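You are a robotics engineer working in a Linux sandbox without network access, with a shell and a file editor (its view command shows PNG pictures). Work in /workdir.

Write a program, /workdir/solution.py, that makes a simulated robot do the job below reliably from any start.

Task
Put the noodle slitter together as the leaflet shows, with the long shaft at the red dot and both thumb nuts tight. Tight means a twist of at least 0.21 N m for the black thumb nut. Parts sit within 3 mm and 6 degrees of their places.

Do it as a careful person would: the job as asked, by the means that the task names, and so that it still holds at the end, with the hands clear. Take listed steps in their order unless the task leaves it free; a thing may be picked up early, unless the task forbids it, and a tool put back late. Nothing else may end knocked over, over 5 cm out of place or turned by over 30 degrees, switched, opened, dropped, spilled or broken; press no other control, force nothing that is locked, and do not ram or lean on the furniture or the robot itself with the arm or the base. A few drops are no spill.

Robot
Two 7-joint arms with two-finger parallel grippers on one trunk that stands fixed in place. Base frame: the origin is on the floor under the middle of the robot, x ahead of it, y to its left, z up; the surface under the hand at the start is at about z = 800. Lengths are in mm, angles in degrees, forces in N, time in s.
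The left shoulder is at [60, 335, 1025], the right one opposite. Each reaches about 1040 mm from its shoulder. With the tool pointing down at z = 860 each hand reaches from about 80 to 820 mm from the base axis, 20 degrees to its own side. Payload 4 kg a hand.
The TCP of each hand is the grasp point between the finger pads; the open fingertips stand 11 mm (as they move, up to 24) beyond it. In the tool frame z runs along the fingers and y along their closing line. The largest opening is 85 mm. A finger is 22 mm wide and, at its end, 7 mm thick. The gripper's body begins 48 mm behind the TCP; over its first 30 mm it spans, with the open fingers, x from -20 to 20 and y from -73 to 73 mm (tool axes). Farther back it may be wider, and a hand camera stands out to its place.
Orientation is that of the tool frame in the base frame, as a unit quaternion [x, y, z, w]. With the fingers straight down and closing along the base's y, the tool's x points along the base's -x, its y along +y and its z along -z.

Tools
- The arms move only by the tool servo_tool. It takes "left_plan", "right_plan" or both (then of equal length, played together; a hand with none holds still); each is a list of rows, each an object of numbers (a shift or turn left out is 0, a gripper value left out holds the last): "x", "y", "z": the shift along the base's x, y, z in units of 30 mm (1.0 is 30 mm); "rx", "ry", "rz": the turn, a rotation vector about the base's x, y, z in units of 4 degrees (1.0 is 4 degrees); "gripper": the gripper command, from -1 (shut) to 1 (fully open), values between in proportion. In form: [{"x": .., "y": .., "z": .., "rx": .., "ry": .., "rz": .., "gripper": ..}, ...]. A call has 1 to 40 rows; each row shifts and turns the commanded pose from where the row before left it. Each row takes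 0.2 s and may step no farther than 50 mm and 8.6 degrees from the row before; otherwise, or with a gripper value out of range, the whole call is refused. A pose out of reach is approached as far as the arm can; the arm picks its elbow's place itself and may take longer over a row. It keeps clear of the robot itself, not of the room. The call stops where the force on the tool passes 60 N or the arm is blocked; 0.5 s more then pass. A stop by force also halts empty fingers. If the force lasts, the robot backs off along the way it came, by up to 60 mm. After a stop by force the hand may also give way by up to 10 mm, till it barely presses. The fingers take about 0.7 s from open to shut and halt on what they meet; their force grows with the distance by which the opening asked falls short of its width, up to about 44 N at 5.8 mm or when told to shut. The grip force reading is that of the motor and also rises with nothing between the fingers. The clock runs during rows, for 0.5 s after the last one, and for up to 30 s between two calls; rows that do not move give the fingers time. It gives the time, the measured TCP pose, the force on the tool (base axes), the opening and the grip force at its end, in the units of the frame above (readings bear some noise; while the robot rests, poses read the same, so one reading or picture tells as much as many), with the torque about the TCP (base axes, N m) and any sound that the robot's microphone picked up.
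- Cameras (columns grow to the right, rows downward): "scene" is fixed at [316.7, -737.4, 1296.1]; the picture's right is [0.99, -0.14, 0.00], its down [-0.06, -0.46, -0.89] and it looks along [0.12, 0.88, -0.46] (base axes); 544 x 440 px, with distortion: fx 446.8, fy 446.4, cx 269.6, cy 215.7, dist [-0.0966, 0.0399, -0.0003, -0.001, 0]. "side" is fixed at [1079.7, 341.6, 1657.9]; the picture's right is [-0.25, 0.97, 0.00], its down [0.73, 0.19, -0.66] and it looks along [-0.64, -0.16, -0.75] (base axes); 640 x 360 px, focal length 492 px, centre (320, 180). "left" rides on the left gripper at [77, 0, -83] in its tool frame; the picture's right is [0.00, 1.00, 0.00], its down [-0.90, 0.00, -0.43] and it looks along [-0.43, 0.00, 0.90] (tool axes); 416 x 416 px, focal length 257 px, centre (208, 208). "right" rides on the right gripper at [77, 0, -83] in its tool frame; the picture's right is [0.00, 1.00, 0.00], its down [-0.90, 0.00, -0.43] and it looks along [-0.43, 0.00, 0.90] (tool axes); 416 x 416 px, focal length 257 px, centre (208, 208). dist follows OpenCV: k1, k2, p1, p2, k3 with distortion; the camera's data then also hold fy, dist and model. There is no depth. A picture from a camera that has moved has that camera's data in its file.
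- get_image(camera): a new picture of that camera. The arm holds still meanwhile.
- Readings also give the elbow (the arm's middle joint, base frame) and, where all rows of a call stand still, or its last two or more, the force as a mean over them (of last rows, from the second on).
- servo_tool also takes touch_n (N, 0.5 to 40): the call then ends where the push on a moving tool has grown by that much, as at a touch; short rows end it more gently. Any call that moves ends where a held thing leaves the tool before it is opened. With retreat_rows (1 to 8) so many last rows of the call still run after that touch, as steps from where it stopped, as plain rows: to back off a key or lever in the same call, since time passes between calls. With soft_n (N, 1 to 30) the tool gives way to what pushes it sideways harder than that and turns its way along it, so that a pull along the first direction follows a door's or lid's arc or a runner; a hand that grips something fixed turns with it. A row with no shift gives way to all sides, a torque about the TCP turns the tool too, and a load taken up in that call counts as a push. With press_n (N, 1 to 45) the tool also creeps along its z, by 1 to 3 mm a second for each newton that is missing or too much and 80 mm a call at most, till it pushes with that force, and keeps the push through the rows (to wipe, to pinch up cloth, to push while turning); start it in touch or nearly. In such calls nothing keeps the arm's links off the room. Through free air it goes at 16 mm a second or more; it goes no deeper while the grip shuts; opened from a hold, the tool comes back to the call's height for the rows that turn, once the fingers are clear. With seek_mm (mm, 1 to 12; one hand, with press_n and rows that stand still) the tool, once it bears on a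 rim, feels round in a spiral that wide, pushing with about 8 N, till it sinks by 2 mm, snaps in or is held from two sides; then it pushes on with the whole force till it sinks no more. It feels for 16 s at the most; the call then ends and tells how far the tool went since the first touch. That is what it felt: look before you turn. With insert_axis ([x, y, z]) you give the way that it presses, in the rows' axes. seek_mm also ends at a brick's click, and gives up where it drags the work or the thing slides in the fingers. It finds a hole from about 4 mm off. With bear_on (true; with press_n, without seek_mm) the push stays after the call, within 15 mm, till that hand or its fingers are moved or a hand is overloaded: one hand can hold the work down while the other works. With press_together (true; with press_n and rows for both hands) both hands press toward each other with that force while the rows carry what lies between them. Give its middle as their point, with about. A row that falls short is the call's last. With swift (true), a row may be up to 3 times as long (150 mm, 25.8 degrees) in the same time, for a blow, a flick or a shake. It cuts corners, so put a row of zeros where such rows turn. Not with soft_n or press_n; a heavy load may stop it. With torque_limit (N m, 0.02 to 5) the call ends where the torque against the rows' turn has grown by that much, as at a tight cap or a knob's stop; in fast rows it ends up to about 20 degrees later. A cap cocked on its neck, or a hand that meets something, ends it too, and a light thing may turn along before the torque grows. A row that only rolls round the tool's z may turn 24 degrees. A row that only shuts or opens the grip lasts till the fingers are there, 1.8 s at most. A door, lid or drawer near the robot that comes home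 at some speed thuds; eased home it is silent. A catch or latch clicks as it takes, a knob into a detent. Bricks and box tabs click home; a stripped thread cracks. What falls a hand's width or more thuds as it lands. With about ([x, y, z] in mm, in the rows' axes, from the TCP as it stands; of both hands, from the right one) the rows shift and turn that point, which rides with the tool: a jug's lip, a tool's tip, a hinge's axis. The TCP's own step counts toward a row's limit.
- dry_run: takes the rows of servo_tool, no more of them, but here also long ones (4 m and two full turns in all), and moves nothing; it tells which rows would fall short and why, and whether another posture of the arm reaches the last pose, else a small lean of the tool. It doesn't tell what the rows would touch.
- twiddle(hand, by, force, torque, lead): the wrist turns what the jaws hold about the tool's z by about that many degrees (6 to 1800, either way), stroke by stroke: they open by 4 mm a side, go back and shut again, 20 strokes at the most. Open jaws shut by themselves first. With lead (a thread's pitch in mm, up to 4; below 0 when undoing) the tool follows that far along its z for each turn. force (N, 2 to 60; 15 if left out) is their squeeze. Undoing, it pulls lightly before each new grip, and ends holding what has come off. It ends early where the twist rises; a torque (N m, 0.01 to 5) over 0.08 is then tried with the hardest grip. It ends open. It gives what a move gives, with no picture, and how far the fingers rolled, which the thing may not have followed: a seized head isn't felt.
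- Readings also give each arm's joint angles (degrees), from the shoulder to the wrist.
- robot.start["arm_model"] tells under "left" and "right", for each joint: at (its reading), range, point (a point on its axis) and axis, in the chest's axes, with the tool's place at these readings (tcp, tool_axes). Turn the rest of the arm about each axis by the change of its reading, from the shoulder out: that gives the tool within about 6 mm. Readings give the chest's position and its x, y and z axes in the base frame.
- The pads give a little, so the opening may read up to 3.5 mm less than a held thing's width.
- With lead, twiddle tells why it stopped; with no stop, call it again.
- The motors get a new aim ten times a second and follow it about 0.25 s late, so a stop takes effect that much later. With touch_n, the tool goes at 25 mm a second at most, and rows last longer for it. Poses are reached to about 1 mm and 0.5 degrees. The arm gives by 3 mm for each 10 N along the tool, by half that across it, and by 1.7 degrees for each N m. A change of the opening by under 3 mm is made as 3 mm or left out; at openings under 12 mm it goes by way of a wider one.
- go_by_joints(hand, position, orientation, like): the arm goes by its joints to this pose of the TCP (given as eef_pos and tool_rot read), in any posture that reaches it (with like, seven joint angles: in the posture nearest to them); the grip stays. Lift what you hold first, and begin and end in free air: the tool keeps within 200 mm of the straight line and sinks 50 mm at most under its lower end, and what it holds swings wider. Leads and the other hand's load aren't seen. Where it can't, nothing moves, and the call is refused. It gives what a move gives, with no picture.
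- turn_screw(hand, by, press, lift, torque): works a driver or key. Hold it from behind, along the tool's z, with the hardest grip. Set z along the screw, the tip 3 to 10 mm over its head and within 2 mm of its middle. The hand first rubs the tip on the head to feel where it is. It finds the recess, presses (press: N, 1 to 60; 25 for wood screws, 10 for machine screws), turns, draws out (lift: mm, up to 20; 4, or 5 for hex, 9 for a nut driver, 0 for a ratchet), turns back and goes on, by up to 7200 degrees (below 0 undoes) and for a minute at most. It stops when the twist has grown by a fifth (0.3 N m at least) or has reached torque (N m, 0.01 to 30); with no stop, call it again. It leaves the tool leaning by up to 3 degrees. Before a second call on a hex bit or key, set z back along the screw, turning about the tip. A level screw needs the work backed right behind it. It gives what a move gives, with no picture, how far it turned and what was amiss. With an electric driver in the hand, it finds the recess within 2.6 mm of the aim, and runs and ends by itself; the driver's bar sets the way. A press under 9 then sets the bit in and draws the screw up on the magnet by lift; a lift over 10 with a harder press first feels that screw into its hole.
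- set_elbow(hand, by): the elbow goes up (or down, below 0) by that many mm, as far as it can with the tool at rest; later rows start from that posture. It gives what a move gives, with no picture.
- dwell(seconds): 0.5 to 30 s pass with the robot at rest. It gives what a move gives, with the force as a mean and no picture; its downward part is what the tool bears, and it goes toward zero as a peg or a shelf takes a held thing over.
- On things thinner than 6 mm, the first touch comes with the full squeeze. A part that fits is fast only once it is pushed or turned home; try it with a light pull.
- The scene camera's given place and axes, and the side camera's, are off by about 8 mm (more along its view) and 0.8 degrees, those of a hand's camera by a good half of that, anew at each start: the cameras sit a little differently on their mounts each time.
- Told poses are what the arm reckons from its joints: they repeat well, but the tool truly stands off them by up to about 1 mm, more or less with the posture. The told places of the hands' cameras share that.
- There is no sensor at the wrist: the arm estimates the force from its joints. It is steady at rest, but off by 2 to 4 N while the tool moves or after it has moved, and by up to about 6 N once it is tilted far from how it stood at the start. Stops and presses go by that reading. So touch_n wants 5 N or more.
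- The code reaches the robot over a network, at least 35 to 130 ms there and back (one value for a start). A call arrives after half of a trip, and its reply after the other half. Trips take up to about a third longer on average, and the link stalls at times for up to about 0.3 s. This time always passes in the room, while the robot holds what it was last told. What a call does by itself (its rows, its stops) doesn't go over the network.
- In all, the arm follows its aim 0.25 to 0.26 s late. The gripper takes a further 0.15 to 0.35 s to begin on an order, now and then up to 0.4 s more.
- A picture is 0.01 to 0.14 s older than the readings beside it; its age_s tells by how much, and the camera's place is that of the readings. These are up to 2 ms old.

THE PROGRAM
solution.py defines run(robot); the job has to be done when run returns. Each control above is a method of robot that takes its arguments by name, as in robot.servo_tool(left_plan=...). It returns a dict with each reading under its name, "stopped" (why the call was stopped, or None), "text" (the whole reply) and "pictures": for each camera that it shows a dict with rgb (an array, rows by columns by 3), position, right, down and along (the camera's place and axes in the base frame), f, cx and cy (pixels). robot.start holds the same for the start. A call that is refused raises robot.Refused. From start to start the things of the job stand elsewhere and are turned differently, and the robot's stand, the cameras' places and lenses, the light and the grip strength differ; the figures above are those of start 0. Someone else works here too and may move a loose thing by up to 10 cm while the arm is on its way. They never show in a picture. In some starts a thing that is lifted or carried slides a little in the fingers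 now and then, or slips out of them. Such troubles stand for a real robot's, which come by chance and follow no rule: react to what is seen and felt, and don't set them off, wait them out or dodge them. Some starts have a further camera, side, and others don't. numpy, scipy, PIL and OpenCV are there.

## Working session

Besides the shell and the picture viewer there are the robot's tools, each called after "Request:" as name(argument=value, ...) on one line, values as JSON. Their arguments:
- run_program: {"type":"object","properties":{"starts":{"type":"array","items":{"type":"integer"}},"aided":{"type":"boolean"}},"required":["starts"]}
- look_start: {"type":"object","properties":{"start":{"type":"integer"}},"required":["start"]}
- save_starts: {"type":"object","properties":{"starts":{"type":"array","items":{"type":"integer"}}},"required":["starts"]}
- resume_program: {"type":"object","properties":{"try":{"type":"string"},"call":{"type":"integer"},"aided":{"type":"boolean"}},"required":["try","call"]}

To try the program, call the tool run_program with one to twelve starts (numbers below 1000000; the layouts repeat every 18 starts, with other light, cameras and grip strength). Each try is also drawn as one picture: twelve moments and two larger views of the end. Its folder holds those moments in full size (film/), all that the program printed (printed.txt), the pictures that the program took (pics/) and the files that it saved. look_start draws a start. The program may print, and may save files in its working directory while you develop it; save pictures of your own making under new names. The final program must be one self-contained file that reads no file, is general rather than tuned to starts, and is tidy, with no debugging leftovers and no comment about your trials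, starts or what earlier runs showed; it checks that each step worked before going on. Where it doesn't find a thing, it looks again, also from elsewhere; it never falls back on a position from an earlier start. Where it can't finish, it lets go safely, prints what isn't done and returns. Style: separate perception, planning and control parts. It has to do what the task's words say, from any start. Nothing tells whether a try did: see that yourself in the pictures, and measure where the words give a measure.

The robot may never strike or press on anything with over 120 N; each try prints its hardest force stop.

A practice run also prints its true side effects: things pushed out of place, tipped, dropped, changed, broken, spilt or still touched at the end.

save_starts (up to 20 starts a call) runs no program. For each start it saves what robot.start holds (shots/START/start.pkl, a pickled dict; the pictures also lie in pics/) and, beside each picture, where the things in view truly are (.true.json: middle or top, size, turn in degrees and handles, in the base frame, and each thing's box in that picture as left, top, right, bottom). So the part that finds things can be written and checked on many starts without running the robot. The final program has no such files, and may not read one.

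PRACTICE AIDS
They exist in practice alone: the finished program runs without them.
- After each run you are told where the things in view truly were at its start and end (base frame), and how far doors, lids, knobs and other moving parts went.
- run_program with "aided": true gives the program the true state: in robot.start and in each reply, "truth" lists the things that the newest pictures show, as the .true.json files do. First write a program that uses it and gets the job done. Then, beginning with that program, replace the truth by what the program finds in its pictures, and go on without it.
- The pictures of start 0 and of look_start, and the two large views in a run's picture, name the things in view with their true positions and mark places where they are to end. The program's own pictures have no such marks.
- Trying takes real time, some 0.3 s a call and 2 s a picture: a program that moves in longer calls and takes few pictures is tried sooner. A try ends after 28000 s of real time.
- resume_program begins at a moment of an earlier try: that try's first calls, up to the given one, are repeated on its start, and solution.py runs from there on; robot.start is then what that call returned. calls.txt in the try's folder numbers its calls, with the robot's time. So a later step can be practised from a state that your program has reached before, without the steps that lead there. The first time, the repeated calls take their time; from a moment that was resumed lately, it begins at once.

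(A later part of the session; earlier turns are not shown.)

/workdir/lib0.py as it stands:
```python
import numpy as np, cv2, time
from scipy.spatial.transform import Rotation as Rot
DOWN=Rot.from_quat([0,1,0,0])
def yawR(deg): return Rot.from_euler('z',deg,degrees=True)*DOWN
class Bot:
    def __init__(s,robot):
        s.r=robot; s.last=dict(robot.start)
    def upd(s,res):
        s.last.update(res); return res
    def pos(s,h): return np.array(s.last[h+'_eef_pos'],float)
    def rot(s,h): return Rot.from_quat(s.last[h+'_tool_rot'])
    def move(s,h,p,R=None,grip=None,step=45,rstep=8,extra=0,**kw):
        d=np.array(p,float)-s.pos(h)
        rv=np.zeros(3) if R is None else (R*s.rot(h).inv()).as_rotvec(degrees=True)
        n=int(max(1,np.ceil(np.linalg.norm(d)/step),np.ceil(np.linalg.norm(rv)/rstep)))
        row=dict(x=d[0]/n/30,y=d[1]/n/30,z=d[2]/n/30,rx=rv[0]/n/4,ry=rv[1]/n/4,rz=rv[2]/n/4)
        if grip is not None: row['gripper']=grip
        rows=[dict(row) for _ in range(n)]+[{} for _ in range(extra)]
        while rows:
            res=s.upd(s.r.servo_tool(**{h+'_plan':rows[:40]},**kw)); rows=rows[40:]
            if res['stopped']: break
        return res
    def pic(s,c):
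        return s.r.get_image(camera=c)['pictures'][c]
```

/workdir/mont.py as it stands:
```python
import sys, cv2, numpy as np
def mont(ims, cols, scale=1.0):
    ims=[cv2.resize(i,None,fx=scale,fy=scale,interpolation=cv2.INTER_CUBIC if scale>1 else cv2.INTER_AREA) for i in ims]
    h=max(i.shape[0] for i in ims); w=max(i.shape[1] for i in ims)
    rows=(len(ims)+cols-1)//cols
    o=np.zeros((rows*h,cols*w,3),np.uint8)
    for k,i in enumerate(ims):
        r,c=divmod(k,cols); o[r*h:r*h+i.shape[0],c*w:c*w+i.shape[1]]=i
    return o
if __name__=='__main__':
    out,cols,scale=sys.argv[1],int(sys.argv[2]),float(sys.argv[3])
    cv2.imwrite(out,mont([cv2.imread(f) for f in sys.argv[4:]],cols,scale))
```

View /workdir/v/a.png

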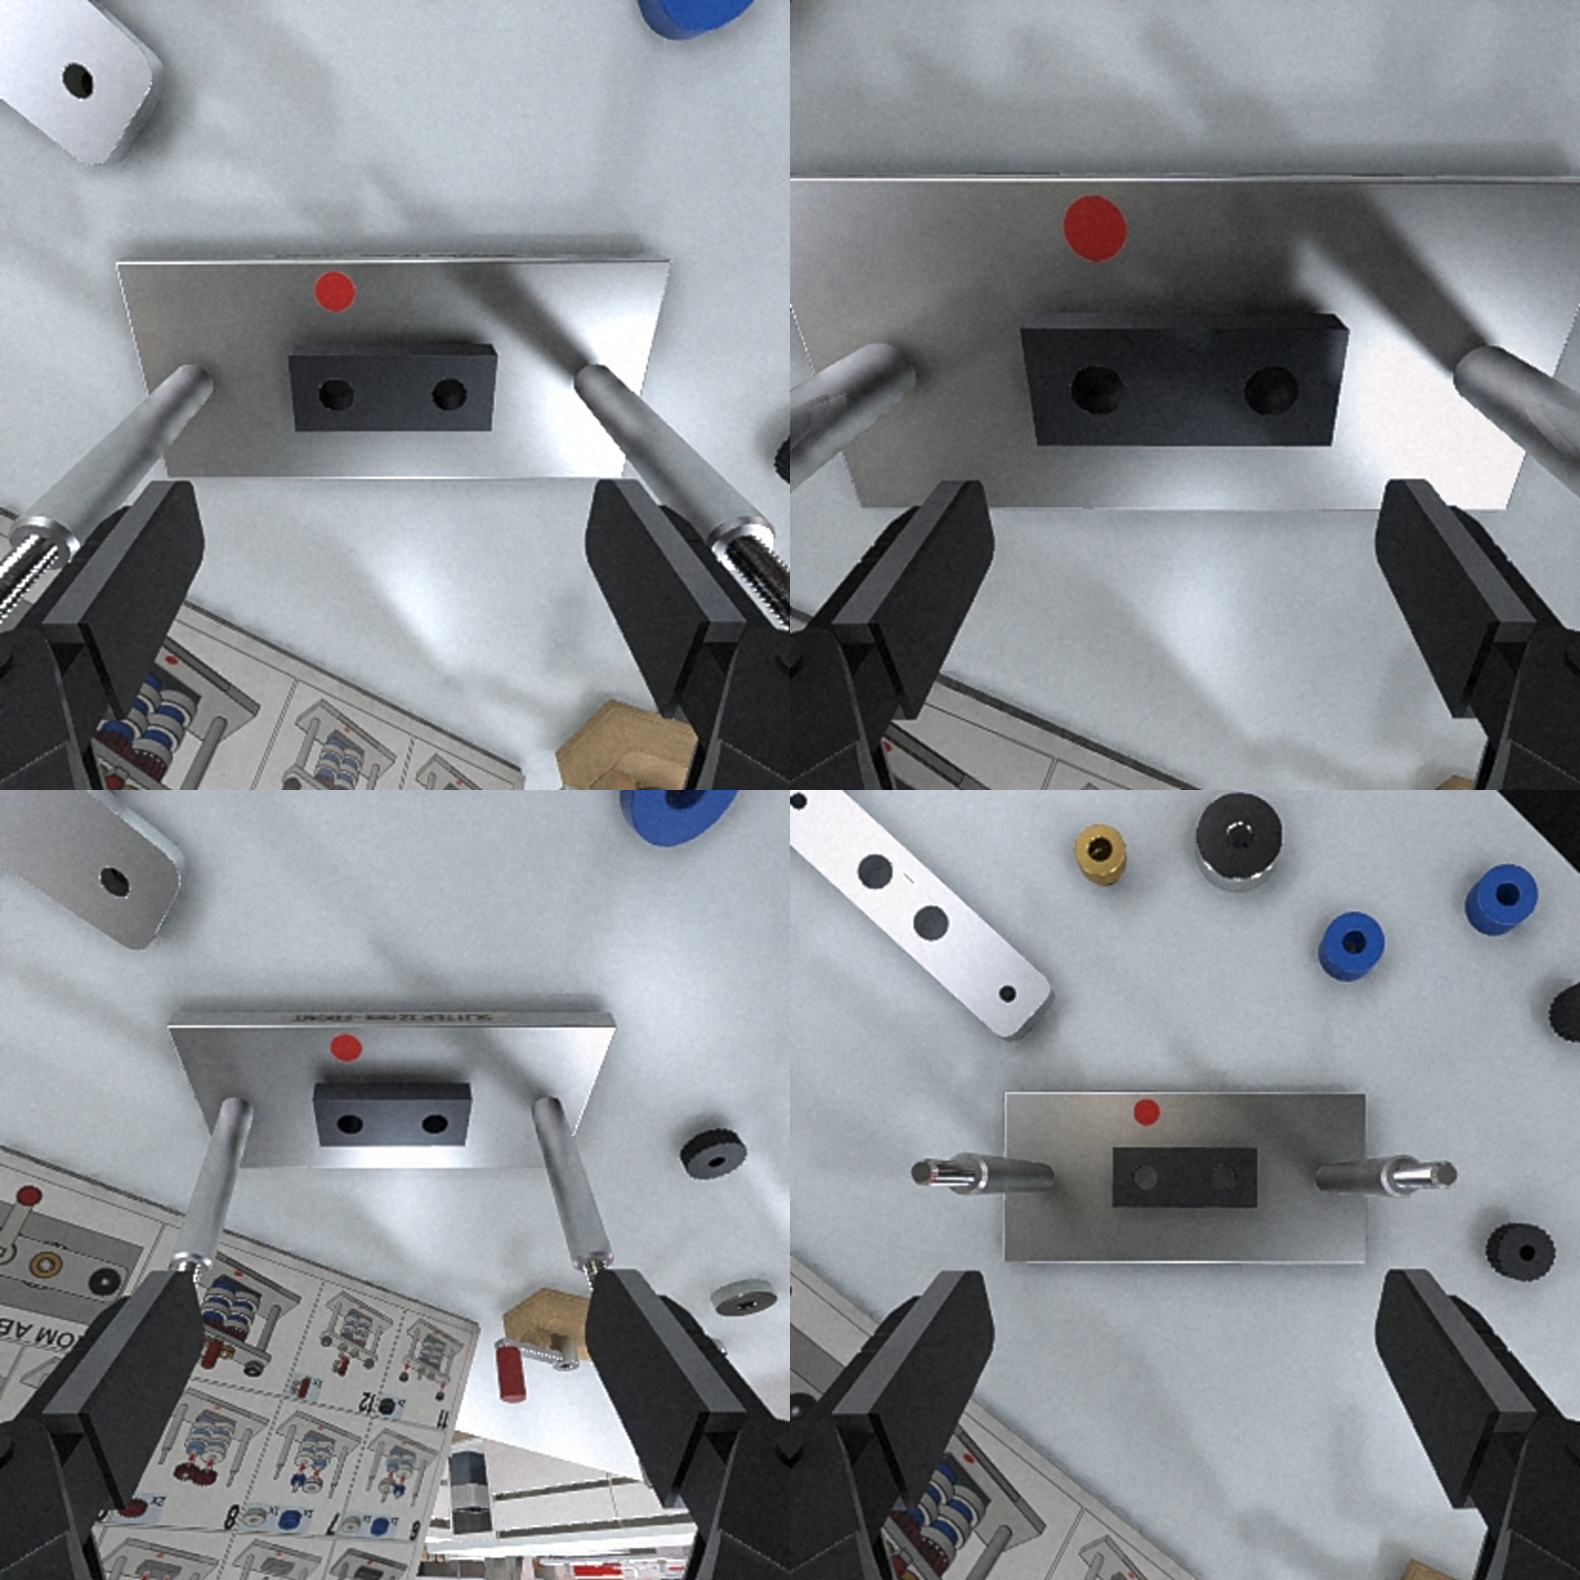

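View /workdir/v/b.png

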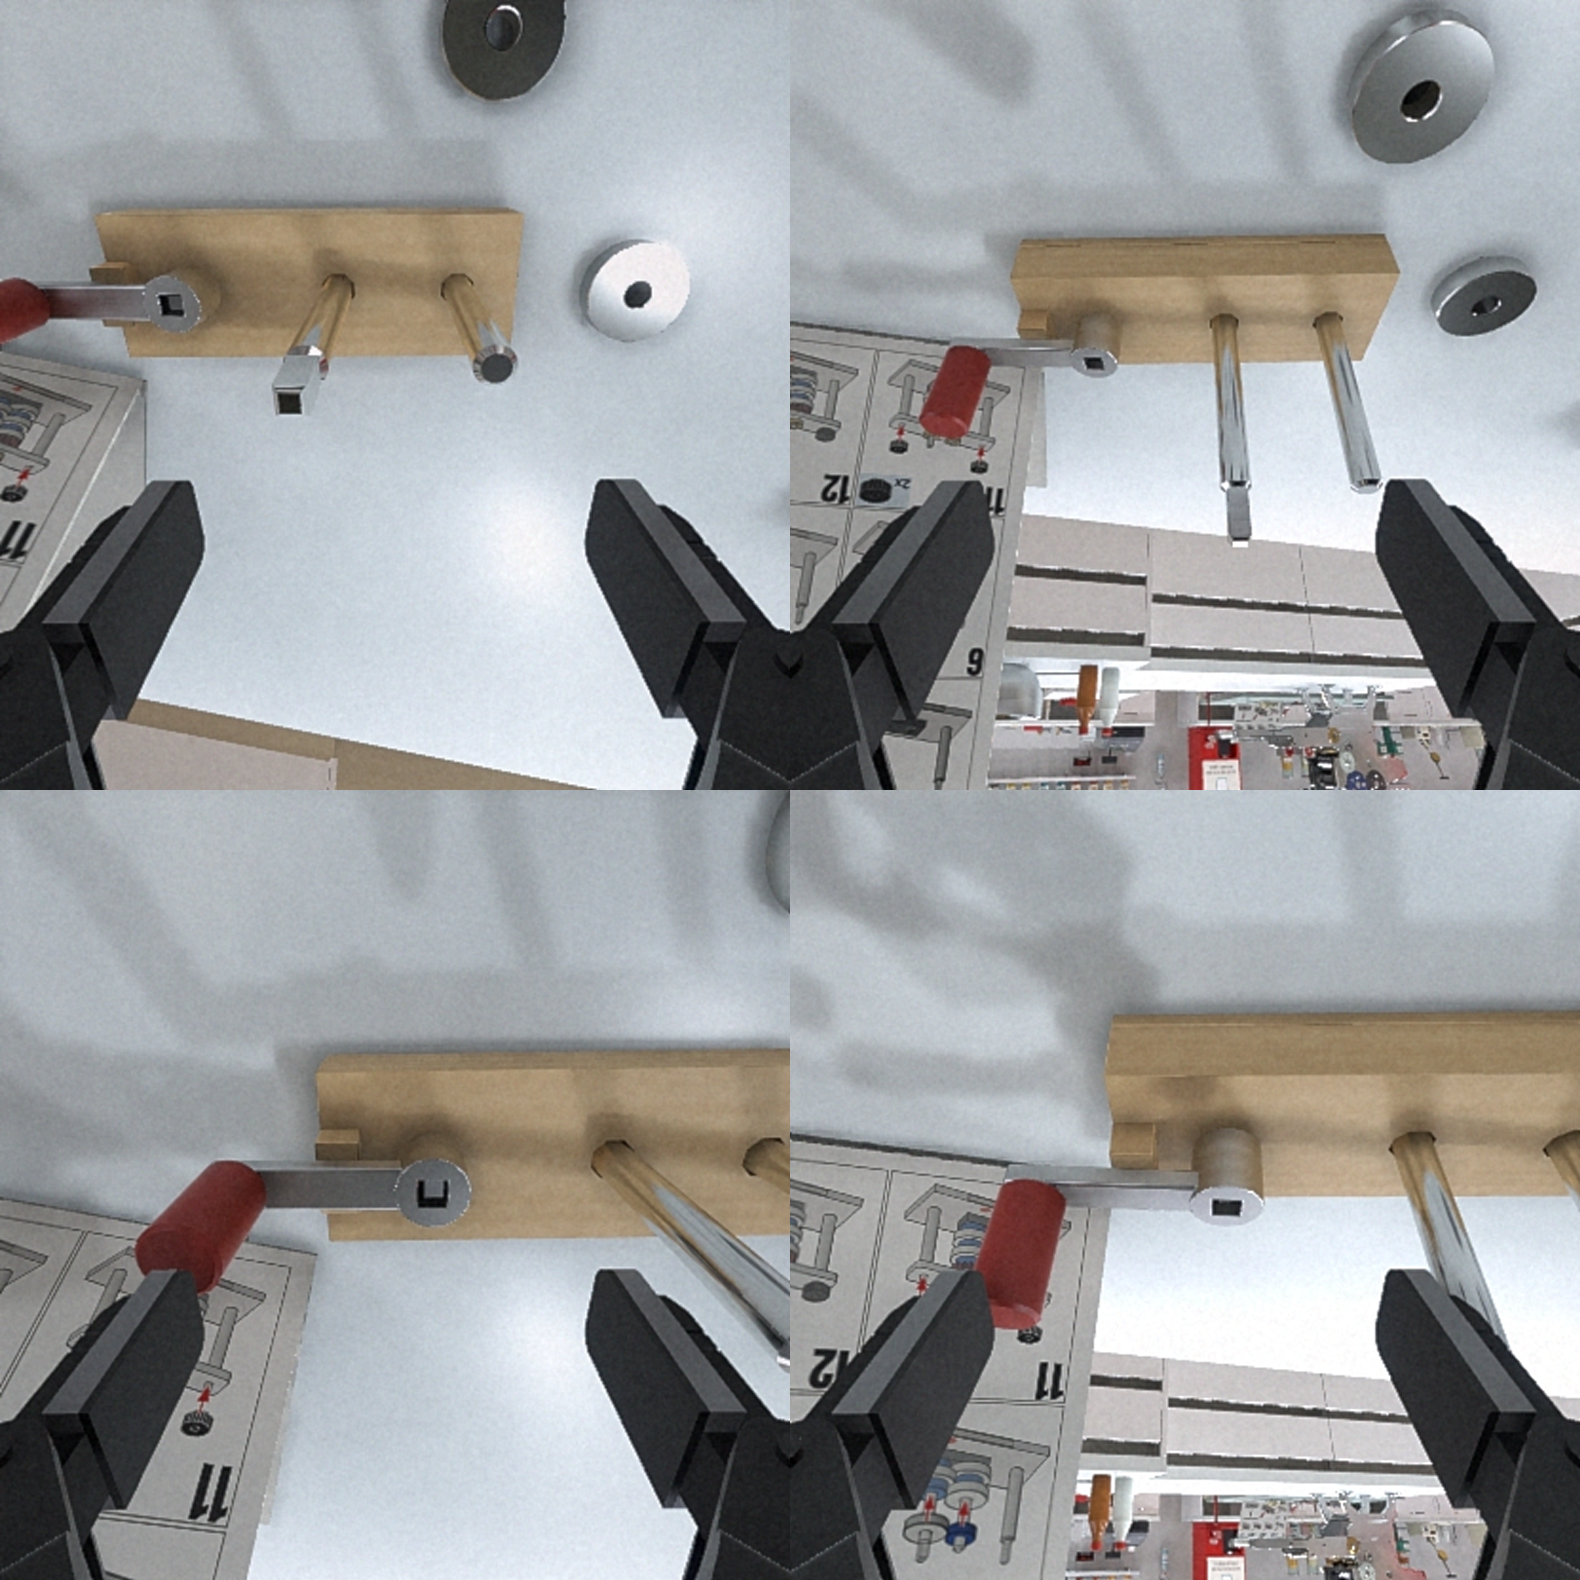

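View /workdir/v/c.png

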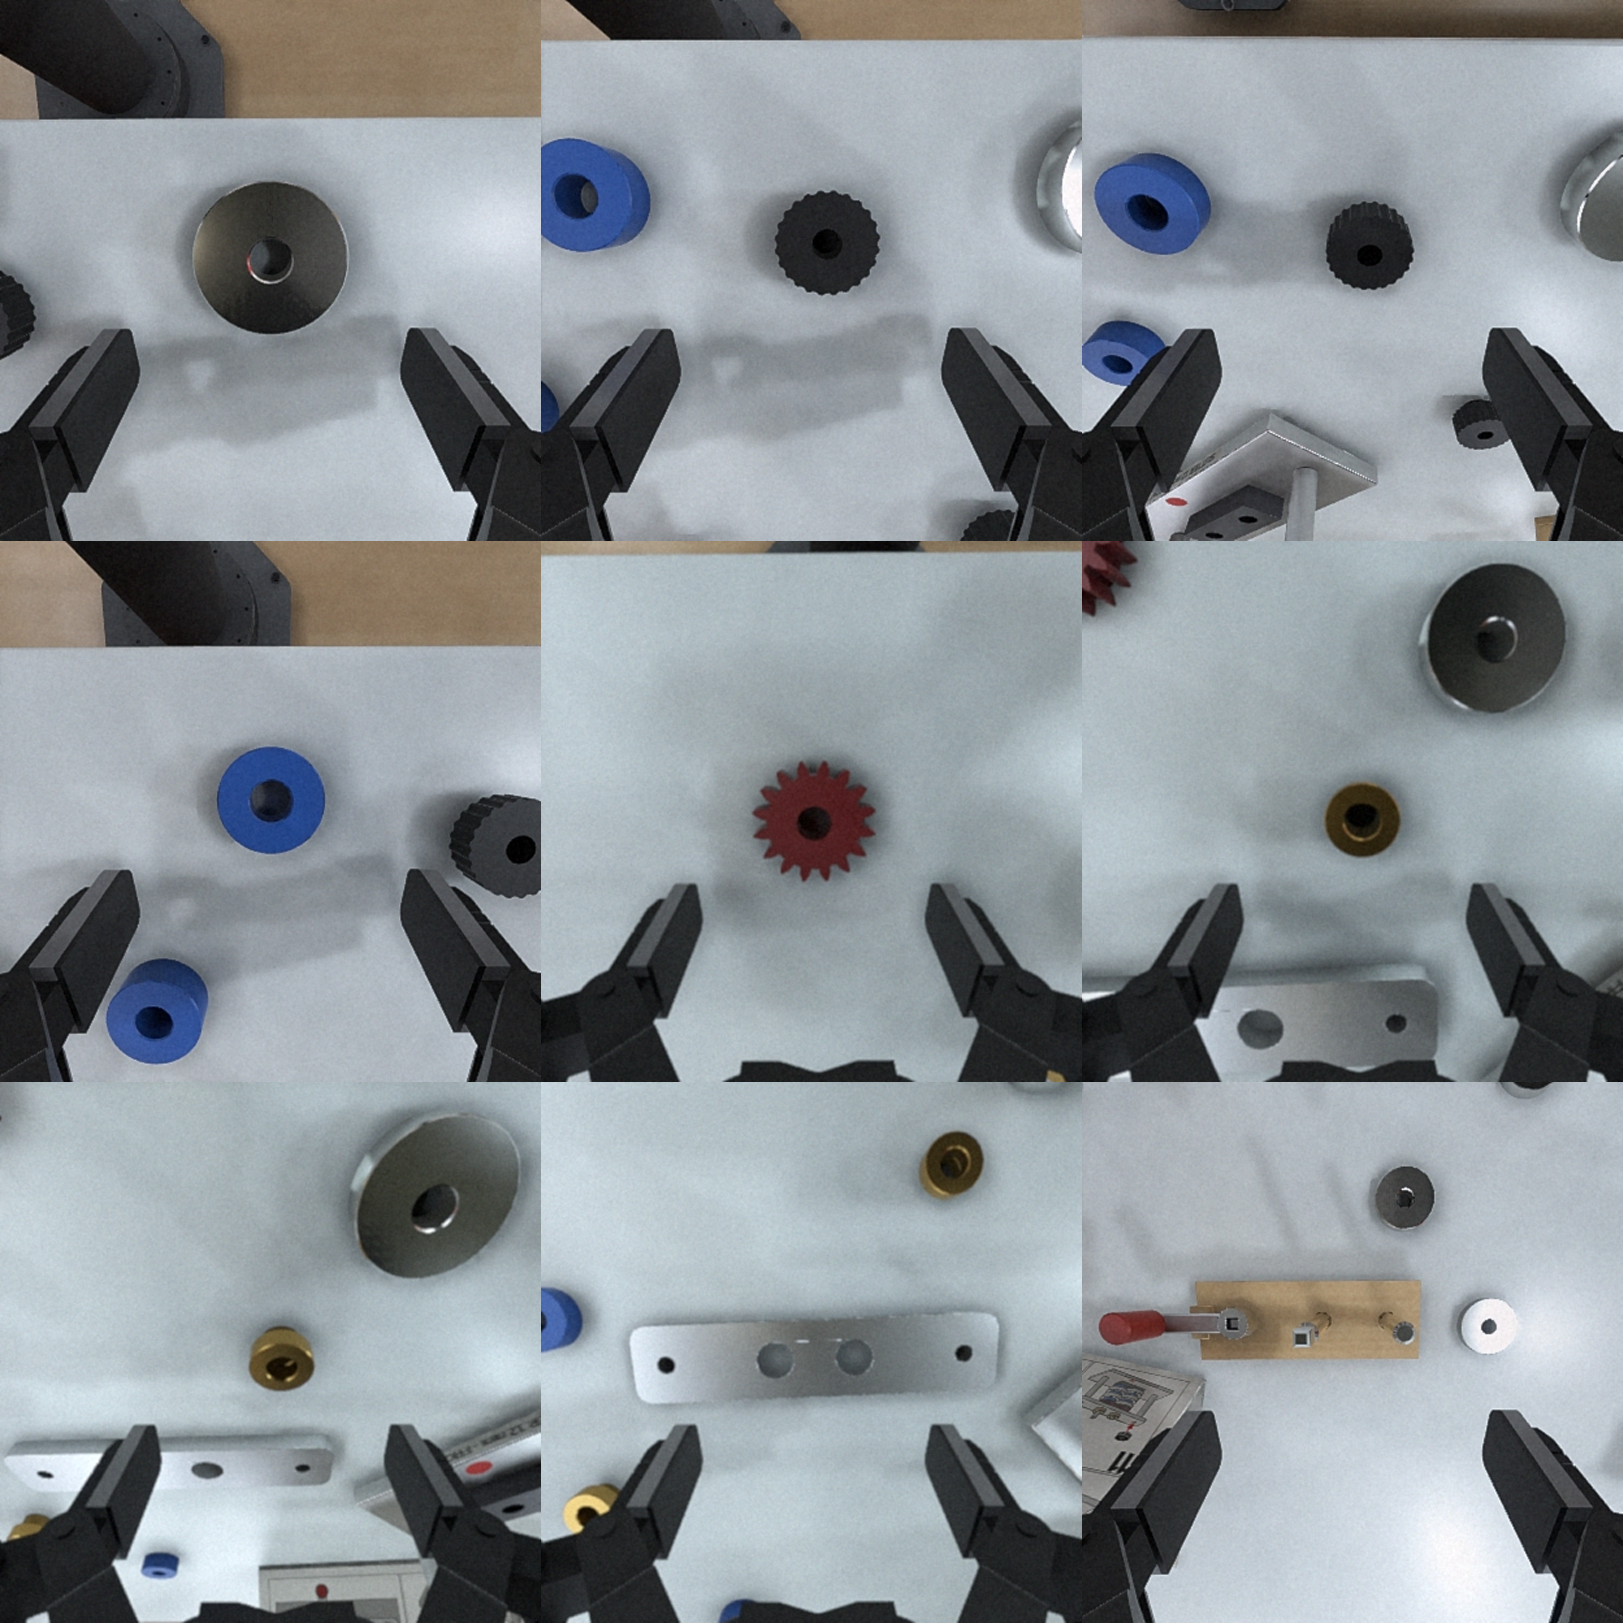

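```bash
cd /workdir; python3 - <<'E'
import pickle, numpy as np, cv2
from scipy.spatial.transform import Rotation as Rot
np.set_printoptions(precision=3,suppress=True,linewidth=200)
for s in range(18):
    d=pickle.load(open(f'shots/{s}/start.pkl','rb'))
    print(s,list(d['pictures']), d['chest position'])
    for h in ('left','right'):
        p=d['pictures'][h]; R=Rot.from_quat(d[h+'_tool_rot'])
        print('   ',h,p['rgb'].shape[:2],p['f'],p['cx'],p['cy'],p.get('dist'),R.inv().apply(p['position']-d[h+'_eef_pos']).round(0),R.inv().apply(p['along']).round(2),d[h+'_eef_pos'],R.as_euler('xyz',degrees=True).round(),d[h+'_joint angles'])
E
python3 mont.py v/a.png 6 0.66 shots/{0..17}/pics/000_left.png shots/{0..17}/pics/000_right.png
```

```text
0 ['scene', 'right', 'left', 'side'] [0.1, -0.1, 1024.8]
    left (416, 416) 257.4 208.0 208.0 None [ 78.   1. -82.] [-0.43 -0.    0.9 ] [402.7, 221.9, 1102.1] [180.   0. 180.] [1.6, 7.2, -18.1, 88.9, 2.2, 84.3, 160.2]
    right (416, 416) 257.4 208.0 208.0 None [ 77.  -0. -82.] [-0.43 -0.    0.9 ] [359.4, -110.4, 1151.5] [ 180.   -0. -180.] [32.4, 8.1, -4.4, 78.4, 0.6, 93.6, 143.3]
1 ['scene', 'right', 'left', 'side'] [-0.0, 0.1, 1025.0]
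    left (416, 416) 257.4 208.0 208.0 None [ 78.   1. -82.] [-0.43  0.    0.9 ] [393.3, 238.3, 1140.2] [180.   0. 180.] [3.7, 4.7, -12.7, 84.4, 1.0, 91.0, 163.6]
    right (416, 416) 257.4 208.0 208.0 None [ 76.  -1. -82.] [-0.43  0.    0.9 ] [417.7, -191.9, 1126.6] [180.   0. 180.] [-17.2, 15.0, -51.1, 80.0, 11.6, 90.4, 147.1]
2 ['scene', 'right', 'left', 'side'] [-0.1, 0.0, 1024.8]
    left (416, 416) 257.4 208.0 208.0 None [ 77.   1. -82.] [-0.43  0.    0.9 ] [454.3, 358.9, 1078.6] [-180.    0. -180.] [-54.1, 34.1, -86.3, 85.8, 34.1, 91.4, 149.4]
    right (416, 416) 257.4 208.0 208.0 None [ 77.  -1. -83.] [-0.43  0.    0.9 ] [374.7, -35.0, 1151.5] [180.   0. 180.] [43.3, 16.3, 0.4, 67.8, -0.1, 95.8, 137.1]
3 ['scene', 'right', 'left', 'side'] [-0.1, -0.1, 1024.9]
    left (416, 416) 257.4 208.0 208.0 None [ 77.   0. -82.] [-0.43  0.    0.9 ] [406.1, 215.4, 1140.8] [-180.   -0. -180.] [-18.2, 10.5, -44.9, 80.6, 7.4, 91.8, 153.9]
    right (416, 416) 257.4 208.0 208.0 None [ 77.  -1. -83.] [-0.43 -0.    0.9 ] [423.3, -179.8, 1104.1] [180.   0. 180.] [-13.8, 16.4, -49.1, 82.4, 12.3, 86.8, 145.2]
4 ['scene', 'right', 'left', 'side'] [-0.0, -0.0, 1024.7]
    left (416, 416) 257.4 208.0 208.0 None [ 78.   1. -82.] [-0.43 -0.    0.9 ] [504.2, 202.6, 1056.4] [-180.   -0. -180.] [-17.0, 30.9, -56.7, 76.9, 25.5, 85.2, 142.2]
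    right (416, 416) 257.4 208.0 208.0 None [ 77.  -0. -82.] [-0.43 -0.    0.9 ] [446.5, -110.2, 1083.5] [ 180.    0. -180.] [11.9, 20.4, -26.3, 76.8, 8.9, 84.8, 142.5]
5 ['scene', 'right', 'left', 'side'] [-0.1, 0.1, 1024.7]
    left (416, 416) 257.4 208.0 208.0 None [ 78.   0. -82.] [-0.43 -0.    0.9 ] [380.6, 258.8, 1144.6] [-180.    0. -180.] [124.1, -30.3, 71.3, 88.1, 29.2, 101.0, 130.6]
    right (416, 416) 257.4 208.0 208.0 None [ 77.  -1. -82.] [-0.43  0.    0.9 ] [448.0, -104.1, 1060.5] [180.   0. 180.] [13.7, 21.2, -24.4, 79.6, 8.7, 81.0, 142.0]
6 ['scene', 'right', 'left', 'side'] [-0.0, 0.0, 1024.6]
    left (416, 416) 257.4 208.0 208.0 None [ 78.   1. -82.] [-0.43  0.    0.9 ] [424.2, 177.8, 1129.8] [ 180.    0. -180.] [5.3, 12.4, -22.5, 78.1, 4.7, 90.4, 152.6]
    right (416, 416) 257.4 208.0 208.0 None [ 77.  -1. -83.] [-0.43  0.    0.9 ] [470.9, -271.4, 1065.4] [-180.    0.  180.] [-37.9, 33.8, -79.3, 84.4, 33.1, 88.8, 139.8]
7 ['scene', 'right', 'left', 'side'] [-0.1, -0.0, 1024.6]
    left (416, 416) 257.4 208.0 208.0 None [ 78.   1. -82.] [-0.43 -0.    0.9 ] [387.4, 248.7, 1154.1] [-180.    0. -180.] [128.0, -30.5, 73.0, 85.0, 29.9, 102.8, 129.7]
    right (416, 416) 257.4 208.0 208.0 None [ 77.  -1. -82.] [-0.43 -0.    0.9 ] [360.8, -109.2, 1152.0] [180.   0. 180.] [32.5, 8.1, -4.3, 78.3, 0.6, 93.4, 143.1]
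8 ['scene', 'right', 'left', 'side'] [-0.1, -0.0, 1024.8]
    left (416, 416) 257.4 208.0 208.0 None [ 78.   1. -82.] [-0.43  0.    0.9 ] [436.7, 323.1, 1096.3] [180.   0. 180.] [57.4, 16.8, 75.8, 89.2, -16.3, 86.6, -161.1]
    right (416, 416) 257.4 208.0 208.0 None [ 77.  -0. -82.] [-0.43 -0.    0.9 ] [448.5, -101.6, 1087.7] [ 180.    0. -180.] [14.9, 20.8, -23.5, 75.0, 8.2, 85.9, 142.5]
9 ['scene', 'right', 'left', 'side'] [-0.0, 0.1, 1024.7]
    left (416, 416) 257.4 208.0 208.0 None [ 78.   0. -82.] [-0.43  0.    0.9 ] [399.5, 228.2, 1159.7] [ 180.   -0. -180.] [-27.8, 10.9, -55.3, 78.3, 9.0, 95.4, 153.7]
    right (416, 416) 257.4 208.0 208.0 None [ 77.  -1. -83.] [-0.43  0.    0.9 ] [425.7, -173.7, 1100.5] [ 180.   -0. -180.] [-14.8, 18.2, -52.9, 82.1, 14.4, 86.8, 142.6]
10 ['scene', 'right', 'left', 'side'] [0.0, -0.0, 1024.9]
    left (416, 416) 257.4 208.0 208.0 None [ 78.   1. -82.] [-0.43 -0.    0.9 ] [545.4, 438.3, 1060.4] [180.   0. 180.] [21.2, 35.2, 64.8, 71.6, -31.5, 91.4, -141.9]
    right (416, 416) 257.4 208.0 208.0 None [ 77.  -1. -83.] [-0.43 -0.    0.9 ] [444.8, -117.2, 1126.5] [180.   0. 180.] [11.4, 19.4, -26.6, 70.2, 8.6, 92.3, 143.6]
11 ['scene', 'right', 'left', 'side'] [-0.0, -0.0, 1024.9]
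    left (416, 416) 257.4 208.0 208.0 None [ 77.   1. -82.] [-0.43 -0.    0.9 ] [427.3, 170.2, 1095.3] [-180.    0. -180.] [-20.7, 23.4, -66.4, 82.3, 21.4, 87.9, 135.3]
    right (416, 416) 257.4 208.0 208.0 None [ 77.  -1. -83.] [-0.43 -0.    0.9 ] [429.8, -163.1, 1138.6] [180.   0. 180.] [-1.2, 15.6, -35.4, 74.3, 9.0, 92.9, 147.2]
12 ['scene', 'right', 'left', 'side'] [-0.1, 0.2, 1024.6]
    left (416, 416) 257.4 208.0 208.0 None [ 77.   1. -82.] [-0.43 -0.    0.9 ] [394.3, 237.0, 1153.4] [180.   0. 180.] [-17.6, 6.7, -38.0, 81.2, 4.2, 93.4, 160.1]
    right (416, 416) 257.4 208.0 208.0 None [ 77.  -1. -83.] [-0.43 -0.    0.9 ] [434.9, -149.3, 1089.8] [180.   0. 180.] [-3.0, 18.5, -40.5, 80.8, 12.0, 85.1, 142.9]
13 ['scene', 'right', 'left', 'side'] [0.1, -0.1, 1024.9]
    left (416, 416) 257.4 208.0 208.0 None [ 78.   1. -82.] [-0.43  0.    0.9 ] [392.9, 239.1, 1155.5] [180.   0. 180.] [-0.3, 4.9, -17.2, 81.5, 1.5, 93.7, 163.2]
    right (416, 416) 257.4 208.0 208.0 None [ 77.  -1. -82.] [-0.43  0.    0.9 ] [450.4, -92.1, 1059.3] [-180.    0.  180.] [15.0, 22.5, -24.7, 78.1, 9.3, 81.4, 140.5]
14 ['scene', 'right', 'left', 'side'] [0.1, -0.3, 1024.8]
    left (416, 416) 257.4 208.0 208.0 None [ 77.   1. -82.] [-0.43 -0.    0.9 ] [414.7, 197.9, 1148.9] [ 180.    0. -180.] [-1.7, 10.6, -27.8, 77.1, 4.9, 93.4, 154.6]
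    right (416, 416) 257.4 208.0 208.0 None [ 77.  -1. -83.] [-0.43 -0.    0.9 ] [429.8, -161.8, 1143.0] [ 180.   -0. -180.] [-0.8, 15.8, -35.4, 73.1, 9.1, 93.9, 147.2]
15 ['scene', 'right', 'left', 'side'] [0.0, -0.0, 1025.0]
    left (416, 416) 257.4 208.0 208.0 None [ 78.   1. -82.] [-0.43 -0.    0.9 ] [442.7, 124.8, 1136.4] [ 180.    0. -180.] [9.0, 19.0, -29.2, 69.3, 9.2, 93.8, 143.7]
    right (416, 416) 257.4 208.0 208.0 None [ 77.  -1. -83.] [-0.43  0.    0.9 ] [398.3, -229.9, 1127.8] [180.   0. 180.] [-42.0, 20.4, -82.3, 84.5, 20.2, 92.4, 141.1]
16 ['scene', 'right', 'left', 'side'] [0.0, -0.1, 1025.0]
    left (416, 416) 257.4 208.0 208.0 None [ 78.   0. -82.] [-0.43 -0.    0.9 ] [419.2, 190.0, 1099.0] [180.   0. 180.] [-3.0, 12.1, -30.6, 84.9, 6.1, 84.7, 152.4]
    right (416, 416) 257.4 208.0 208.0 None [ 77.  -1. -83.] [-0.43  0.    0.9 ] [418.6, -190.6, 1073.4] [180.   0. 180.] [-26.3, 21.8, -67.6, 88.5, 20.3, 83.3, 137.8]
17 ['scene', 'right', 'left', 'side'] [-0.0, 0.1, 1024.9]
    left (416, 416) 257.4 208.0 208.0 None [ 78.   1. -82.] [-0.43 -0.    0.9 ] [358.7, 114.2, 1147.2] [ 180.    0. -180.] [33.9, 7.5, -2.1, 79.8, 0.3, 92.7, 144.0]
    right (416, 416) 257.4 208.0 208.0 None [ 77.  -1. -83.] [-0.43  0.    0.9 ] [419.2, -189.2, 1102.7] [180.   0. 180.] [-20.8, 17.4, -57.5, 83.7, 14.6, 86.8, 143.7]
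```

View /workdir/v/a.png

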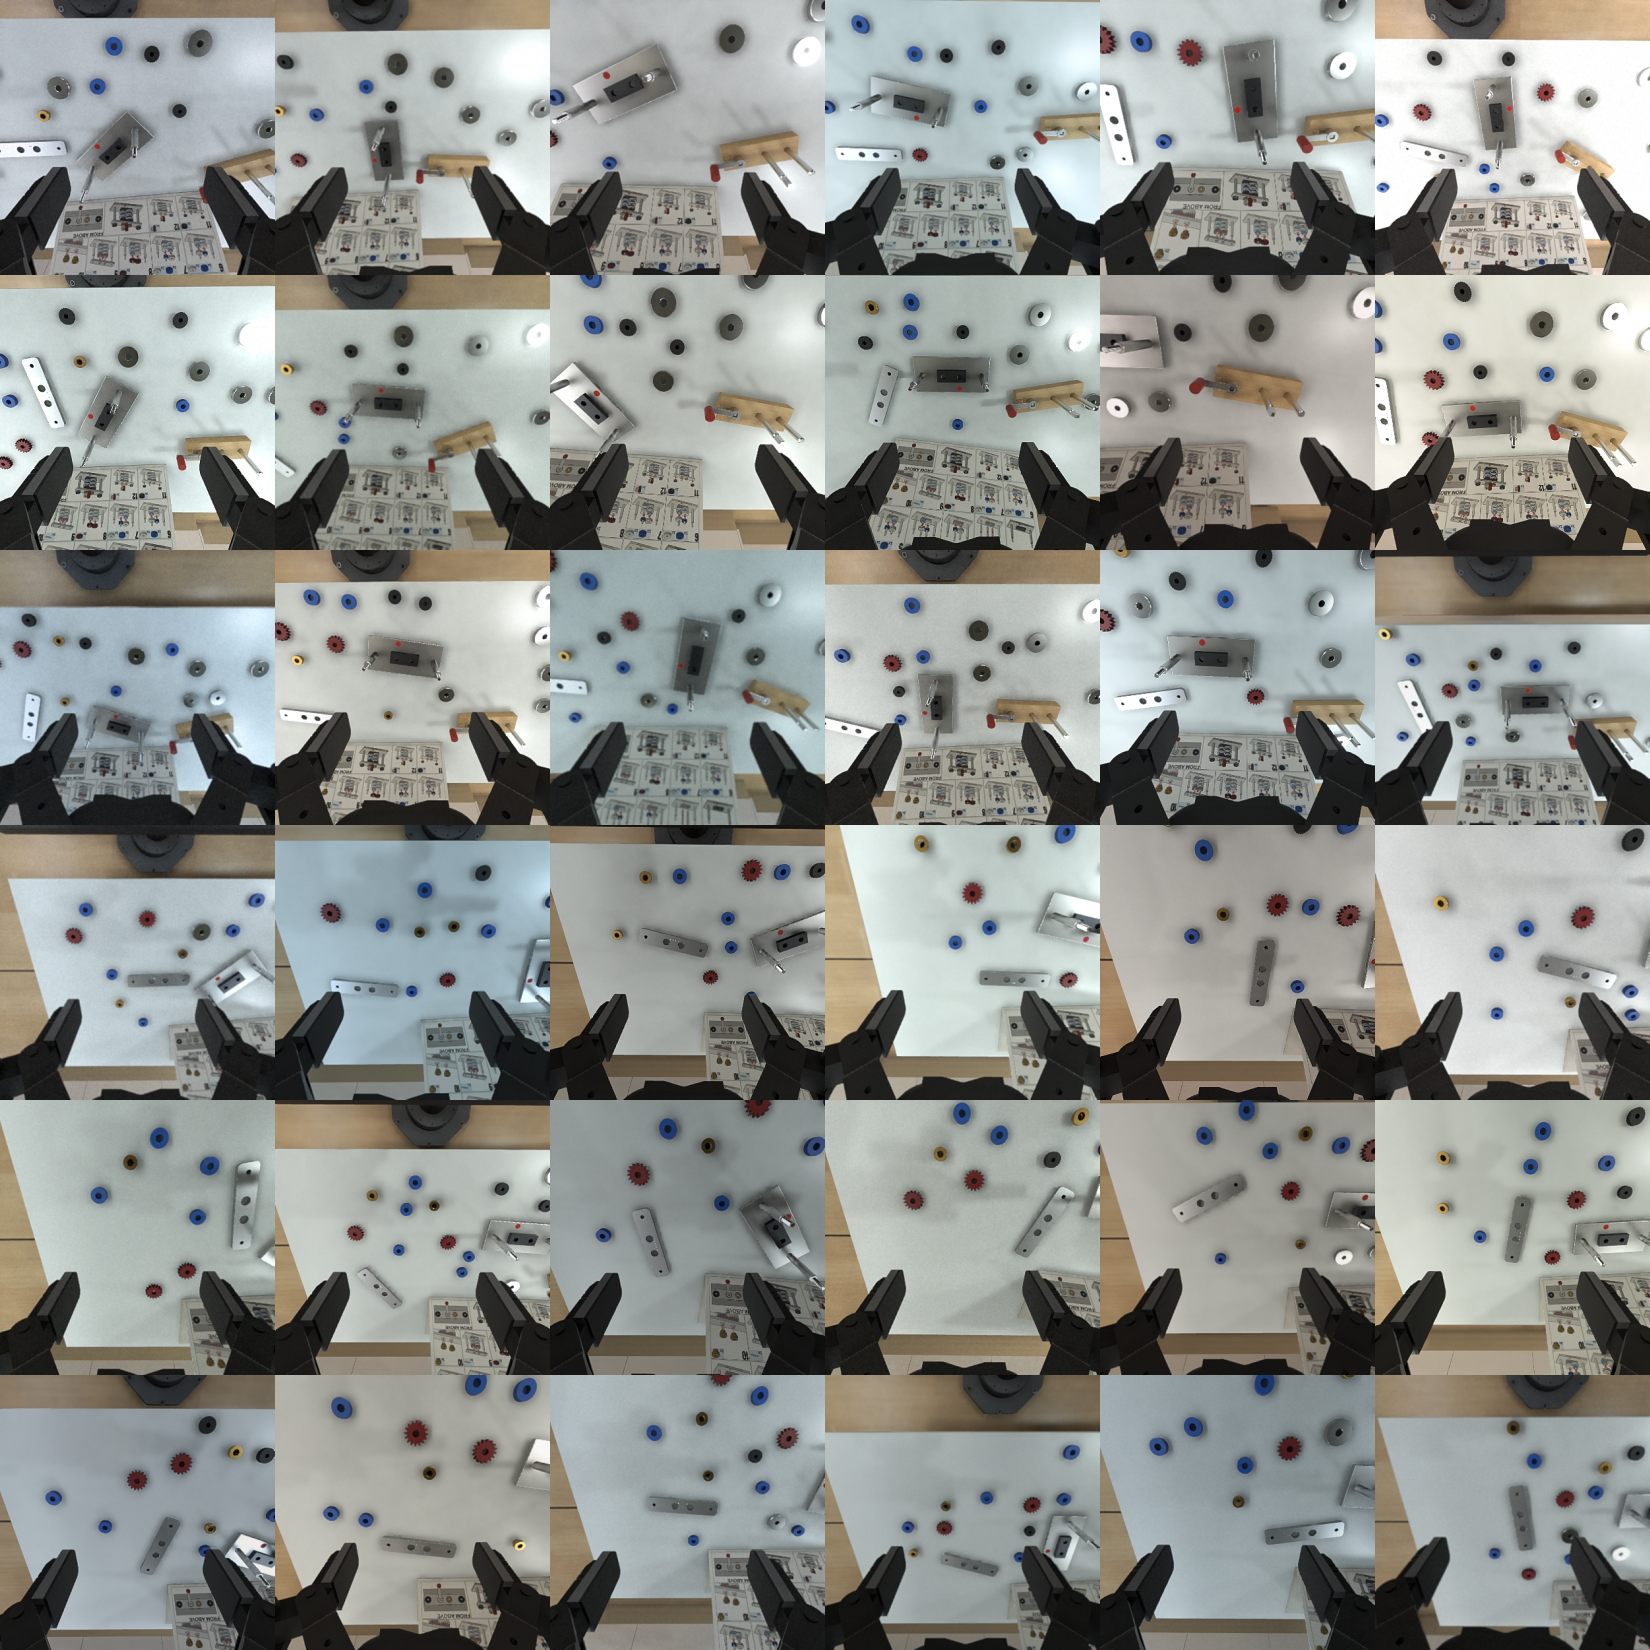

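```bash
cd /workdir; python3 - <<'E'
import json
for s in range(18):
    d=json.load(open(f'shots/{s}/pics/000_scene.true.json'))
    import numpy as np
    P=np.array([t['centre'] for t in d['things']])
    dl=np.hypot(P[:,0]-60,P[:,1]-335); dr=np.hypot(P[:,0]-60,P[:,1]+335)
    D=np.hypot(*(P[:,None,:2]-P[None,:,:2]).transpose(2,0,1))+np.eye(len(P))*1e3
    print(s,set(t['foot_top_z'][0] for t in d['things']),P[:,0].min(),P[:,0].max(),P[:,1].min(),P[:,1].max(),'beyond left',(dl>660).sum(),'maxmin',np.minimum(dl,dr).max().round(),'minL',dl.min().round(),'frame L/R',dl[0].round(),dr[0].round(),'mind',np.sort(D[3:,3:].min(1))[:1].round())
E
cat lib0.py > solution.py; cat >> solution.py <<'E'
def run(robot):
    b=Bot(robot); h='left'
    np.set_printoptions(precision=2,suppress=True,linewidth=200)
    def st(tag,res=None):
        print(tag,b.last['clock'],b.pos(h),(b.rot(h)*DOWN.inv()).as_rotvec(degrees=True),b.last[h+'_ft_force'],b.last[h+'_gripper_width'],b.last[h+'_grip_force'],b.last['stopped'])
    def raw(rows,**kw): return b.upd(robot.servo_tool(left_plan=rows,**kw))
    b.move('right',[359,-350,1150],DOWN)
    b.move(h,[400,440,1000],DOWN); st('a')
    b.move(h,[400,440,860],DOWN); st('b')
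    for i in range(3): b.upd(robot.dwell(seconds=0.5)); st('dwell')
    for i in range(2): raw([{}]); st('still')
    for i in range(3): b.move(h,[400,440,860],DOWN); st('corr')
    for i in range(4): raw([{'x':0.01}]); st('x+0.3')
    for i in range(4): raw([{'x':-0.01}]); st('x-0.3')
    for i in range(3): raw([{'y':0.5/30}]); st('y+0.5')
    for i in range(3): raw([{'y':-0.5/30}]); st('y-0.5')
    for i in range(3): raw([{'rz':0.3/4}]); st('rz+.3')
    for g in (1,0.5,0.25,0,-0.25,-0.5,-0.75,-1):
        raw([{'gripper':g}]); st('grip %g'%g)
        p=b.pic(h); cv2.imwrite('g%g.png'%g,p['rgb'][...,::-1])
        b.move(h,[400,440,832],DOWN); st('pre')
        r=b.move(h,[400,440,800],DOWN,step=2,touch_n=6); st('touch')
        b.upd(robot.dwell(seconds=0.5)); st('dwell')
        b.move(h,[400,440,860],DOWN)
    print(r['text'])
    print(robot.dry_run(left_plan=[{'x':10},{'y':-10},{'rz':30},{'rz':30}]))
E
```

```text
0 {800.0, 806.0} 313.0 708.0 -276.0 628.0 beyond left 3 maxmin 693.0 minL 253.0 frame L/R 511.0 692.0 mind [78.]
1 {800.0, 806.0} 335.0 624.0 -372.0 564.0 beyond left 5 maxmin 583.0 minL 302.0 frame L/R 531.0 709.0 mind [91.]
2 {800.0, 806.0} 243.0 616.0 -68.0 670.0 beyond left 0 maxmin 580.0 minL 208.0 frame L/R 383.0 683.0 mind [69.]
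3 {800.0, 806.0} 244.0 606.0 -198.0 606.0 beyond left 1 maxmin 596.0 minL 328.0 frame L/R 442.0 564.0 mind [82.]
4 {800.0, 806.0} 268.0 656.0 -210.0 584.0 beyond left 1 maxmin 637.0 minL 298.0 frame L/R 453.0 725.0 mind [69.]
5 {800.0, 806.0} 347.0 807.0 -149.0 675.0 beyond left 2 maxmin 773.0 minL 323.0 frame L/R 401.0 675.0 mind [79.]
6 {800.0, 806.0} 356.0 710.0 -350.0 523.0 beyond left 3 maxmin 658.0 minL 307.0 frame L/R 543.0 649.0 mind [90.]
7 {800.0, 806.0} 321.0 673.0 -263.0 612.0 beyond left 3 maxmin 626.0 minL 284.0 frame L/R 450.0 673.0 mind [57.]
8 {800.0, 806.0} 272.0 562.0 -296.0 593.0 beyond left 2 maxmin 524.0 minL 236.0 frame L/R 518.0 639.0 mind [77.]
9 {800.0, 806.0} 269.0 575.0 -287.0 592.0 beyond left 1 maxmin 539.0 minL 243.0 frame L/R 390.0 652.0 mind [60.]
10 {800.0, 806.0} 285.0 625.0 -189.0 655.0 beyond left 1 maxmin 590.0 minL 339.0 frame L/R 449.0 685.0 mind [70.]
11 {800.0, 806.0} 312.0 614.0 -246.0 533.0 beyond left 3 maxmin 624.0 minL 267.0 frame L/R 544.0 654.0 mind [69.]
12 {800.0, 806.0} 418.0 664.0 -339.0 570.0 beyond left 3 maxmin 658.0 minL 358.0 frame L/R 620.0 792.0 mind [77.]
13 {800.0, 806.0} 300.0 646.0 -273.0 630.0 beyond left 3 maxmin 626.0 minL 319.0 frame L/R 398.0 672.0 mind [77.]
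14 {800.0, 806.0} 253.0 644.0 -232.0 638.0 beyond left 2 maxmin 614.0 minL 261.0 frame L/R 419.0 682.0 mind [73.]
15 {800.0, 806.0} 361.0 697.0 -381.0 496.0 beyond left 4 maxmin 667.0 minL 324.0 frame L/R 622.0 680.0 mind [81.]
16 {800.0, 806.0} 261.0 702.0 -341.0 490.0 beyond left 3 maxmin 660.0 minL 223.0 frame L/R 441.0 610.0 mind [77.]
17 {800.0, 806.0} 404.0 735.0 -239.0 570.0 beyond left 5 maxmin 703.0 minL 396.0 frame L/R 489.0 688.0 mind [72.]
```

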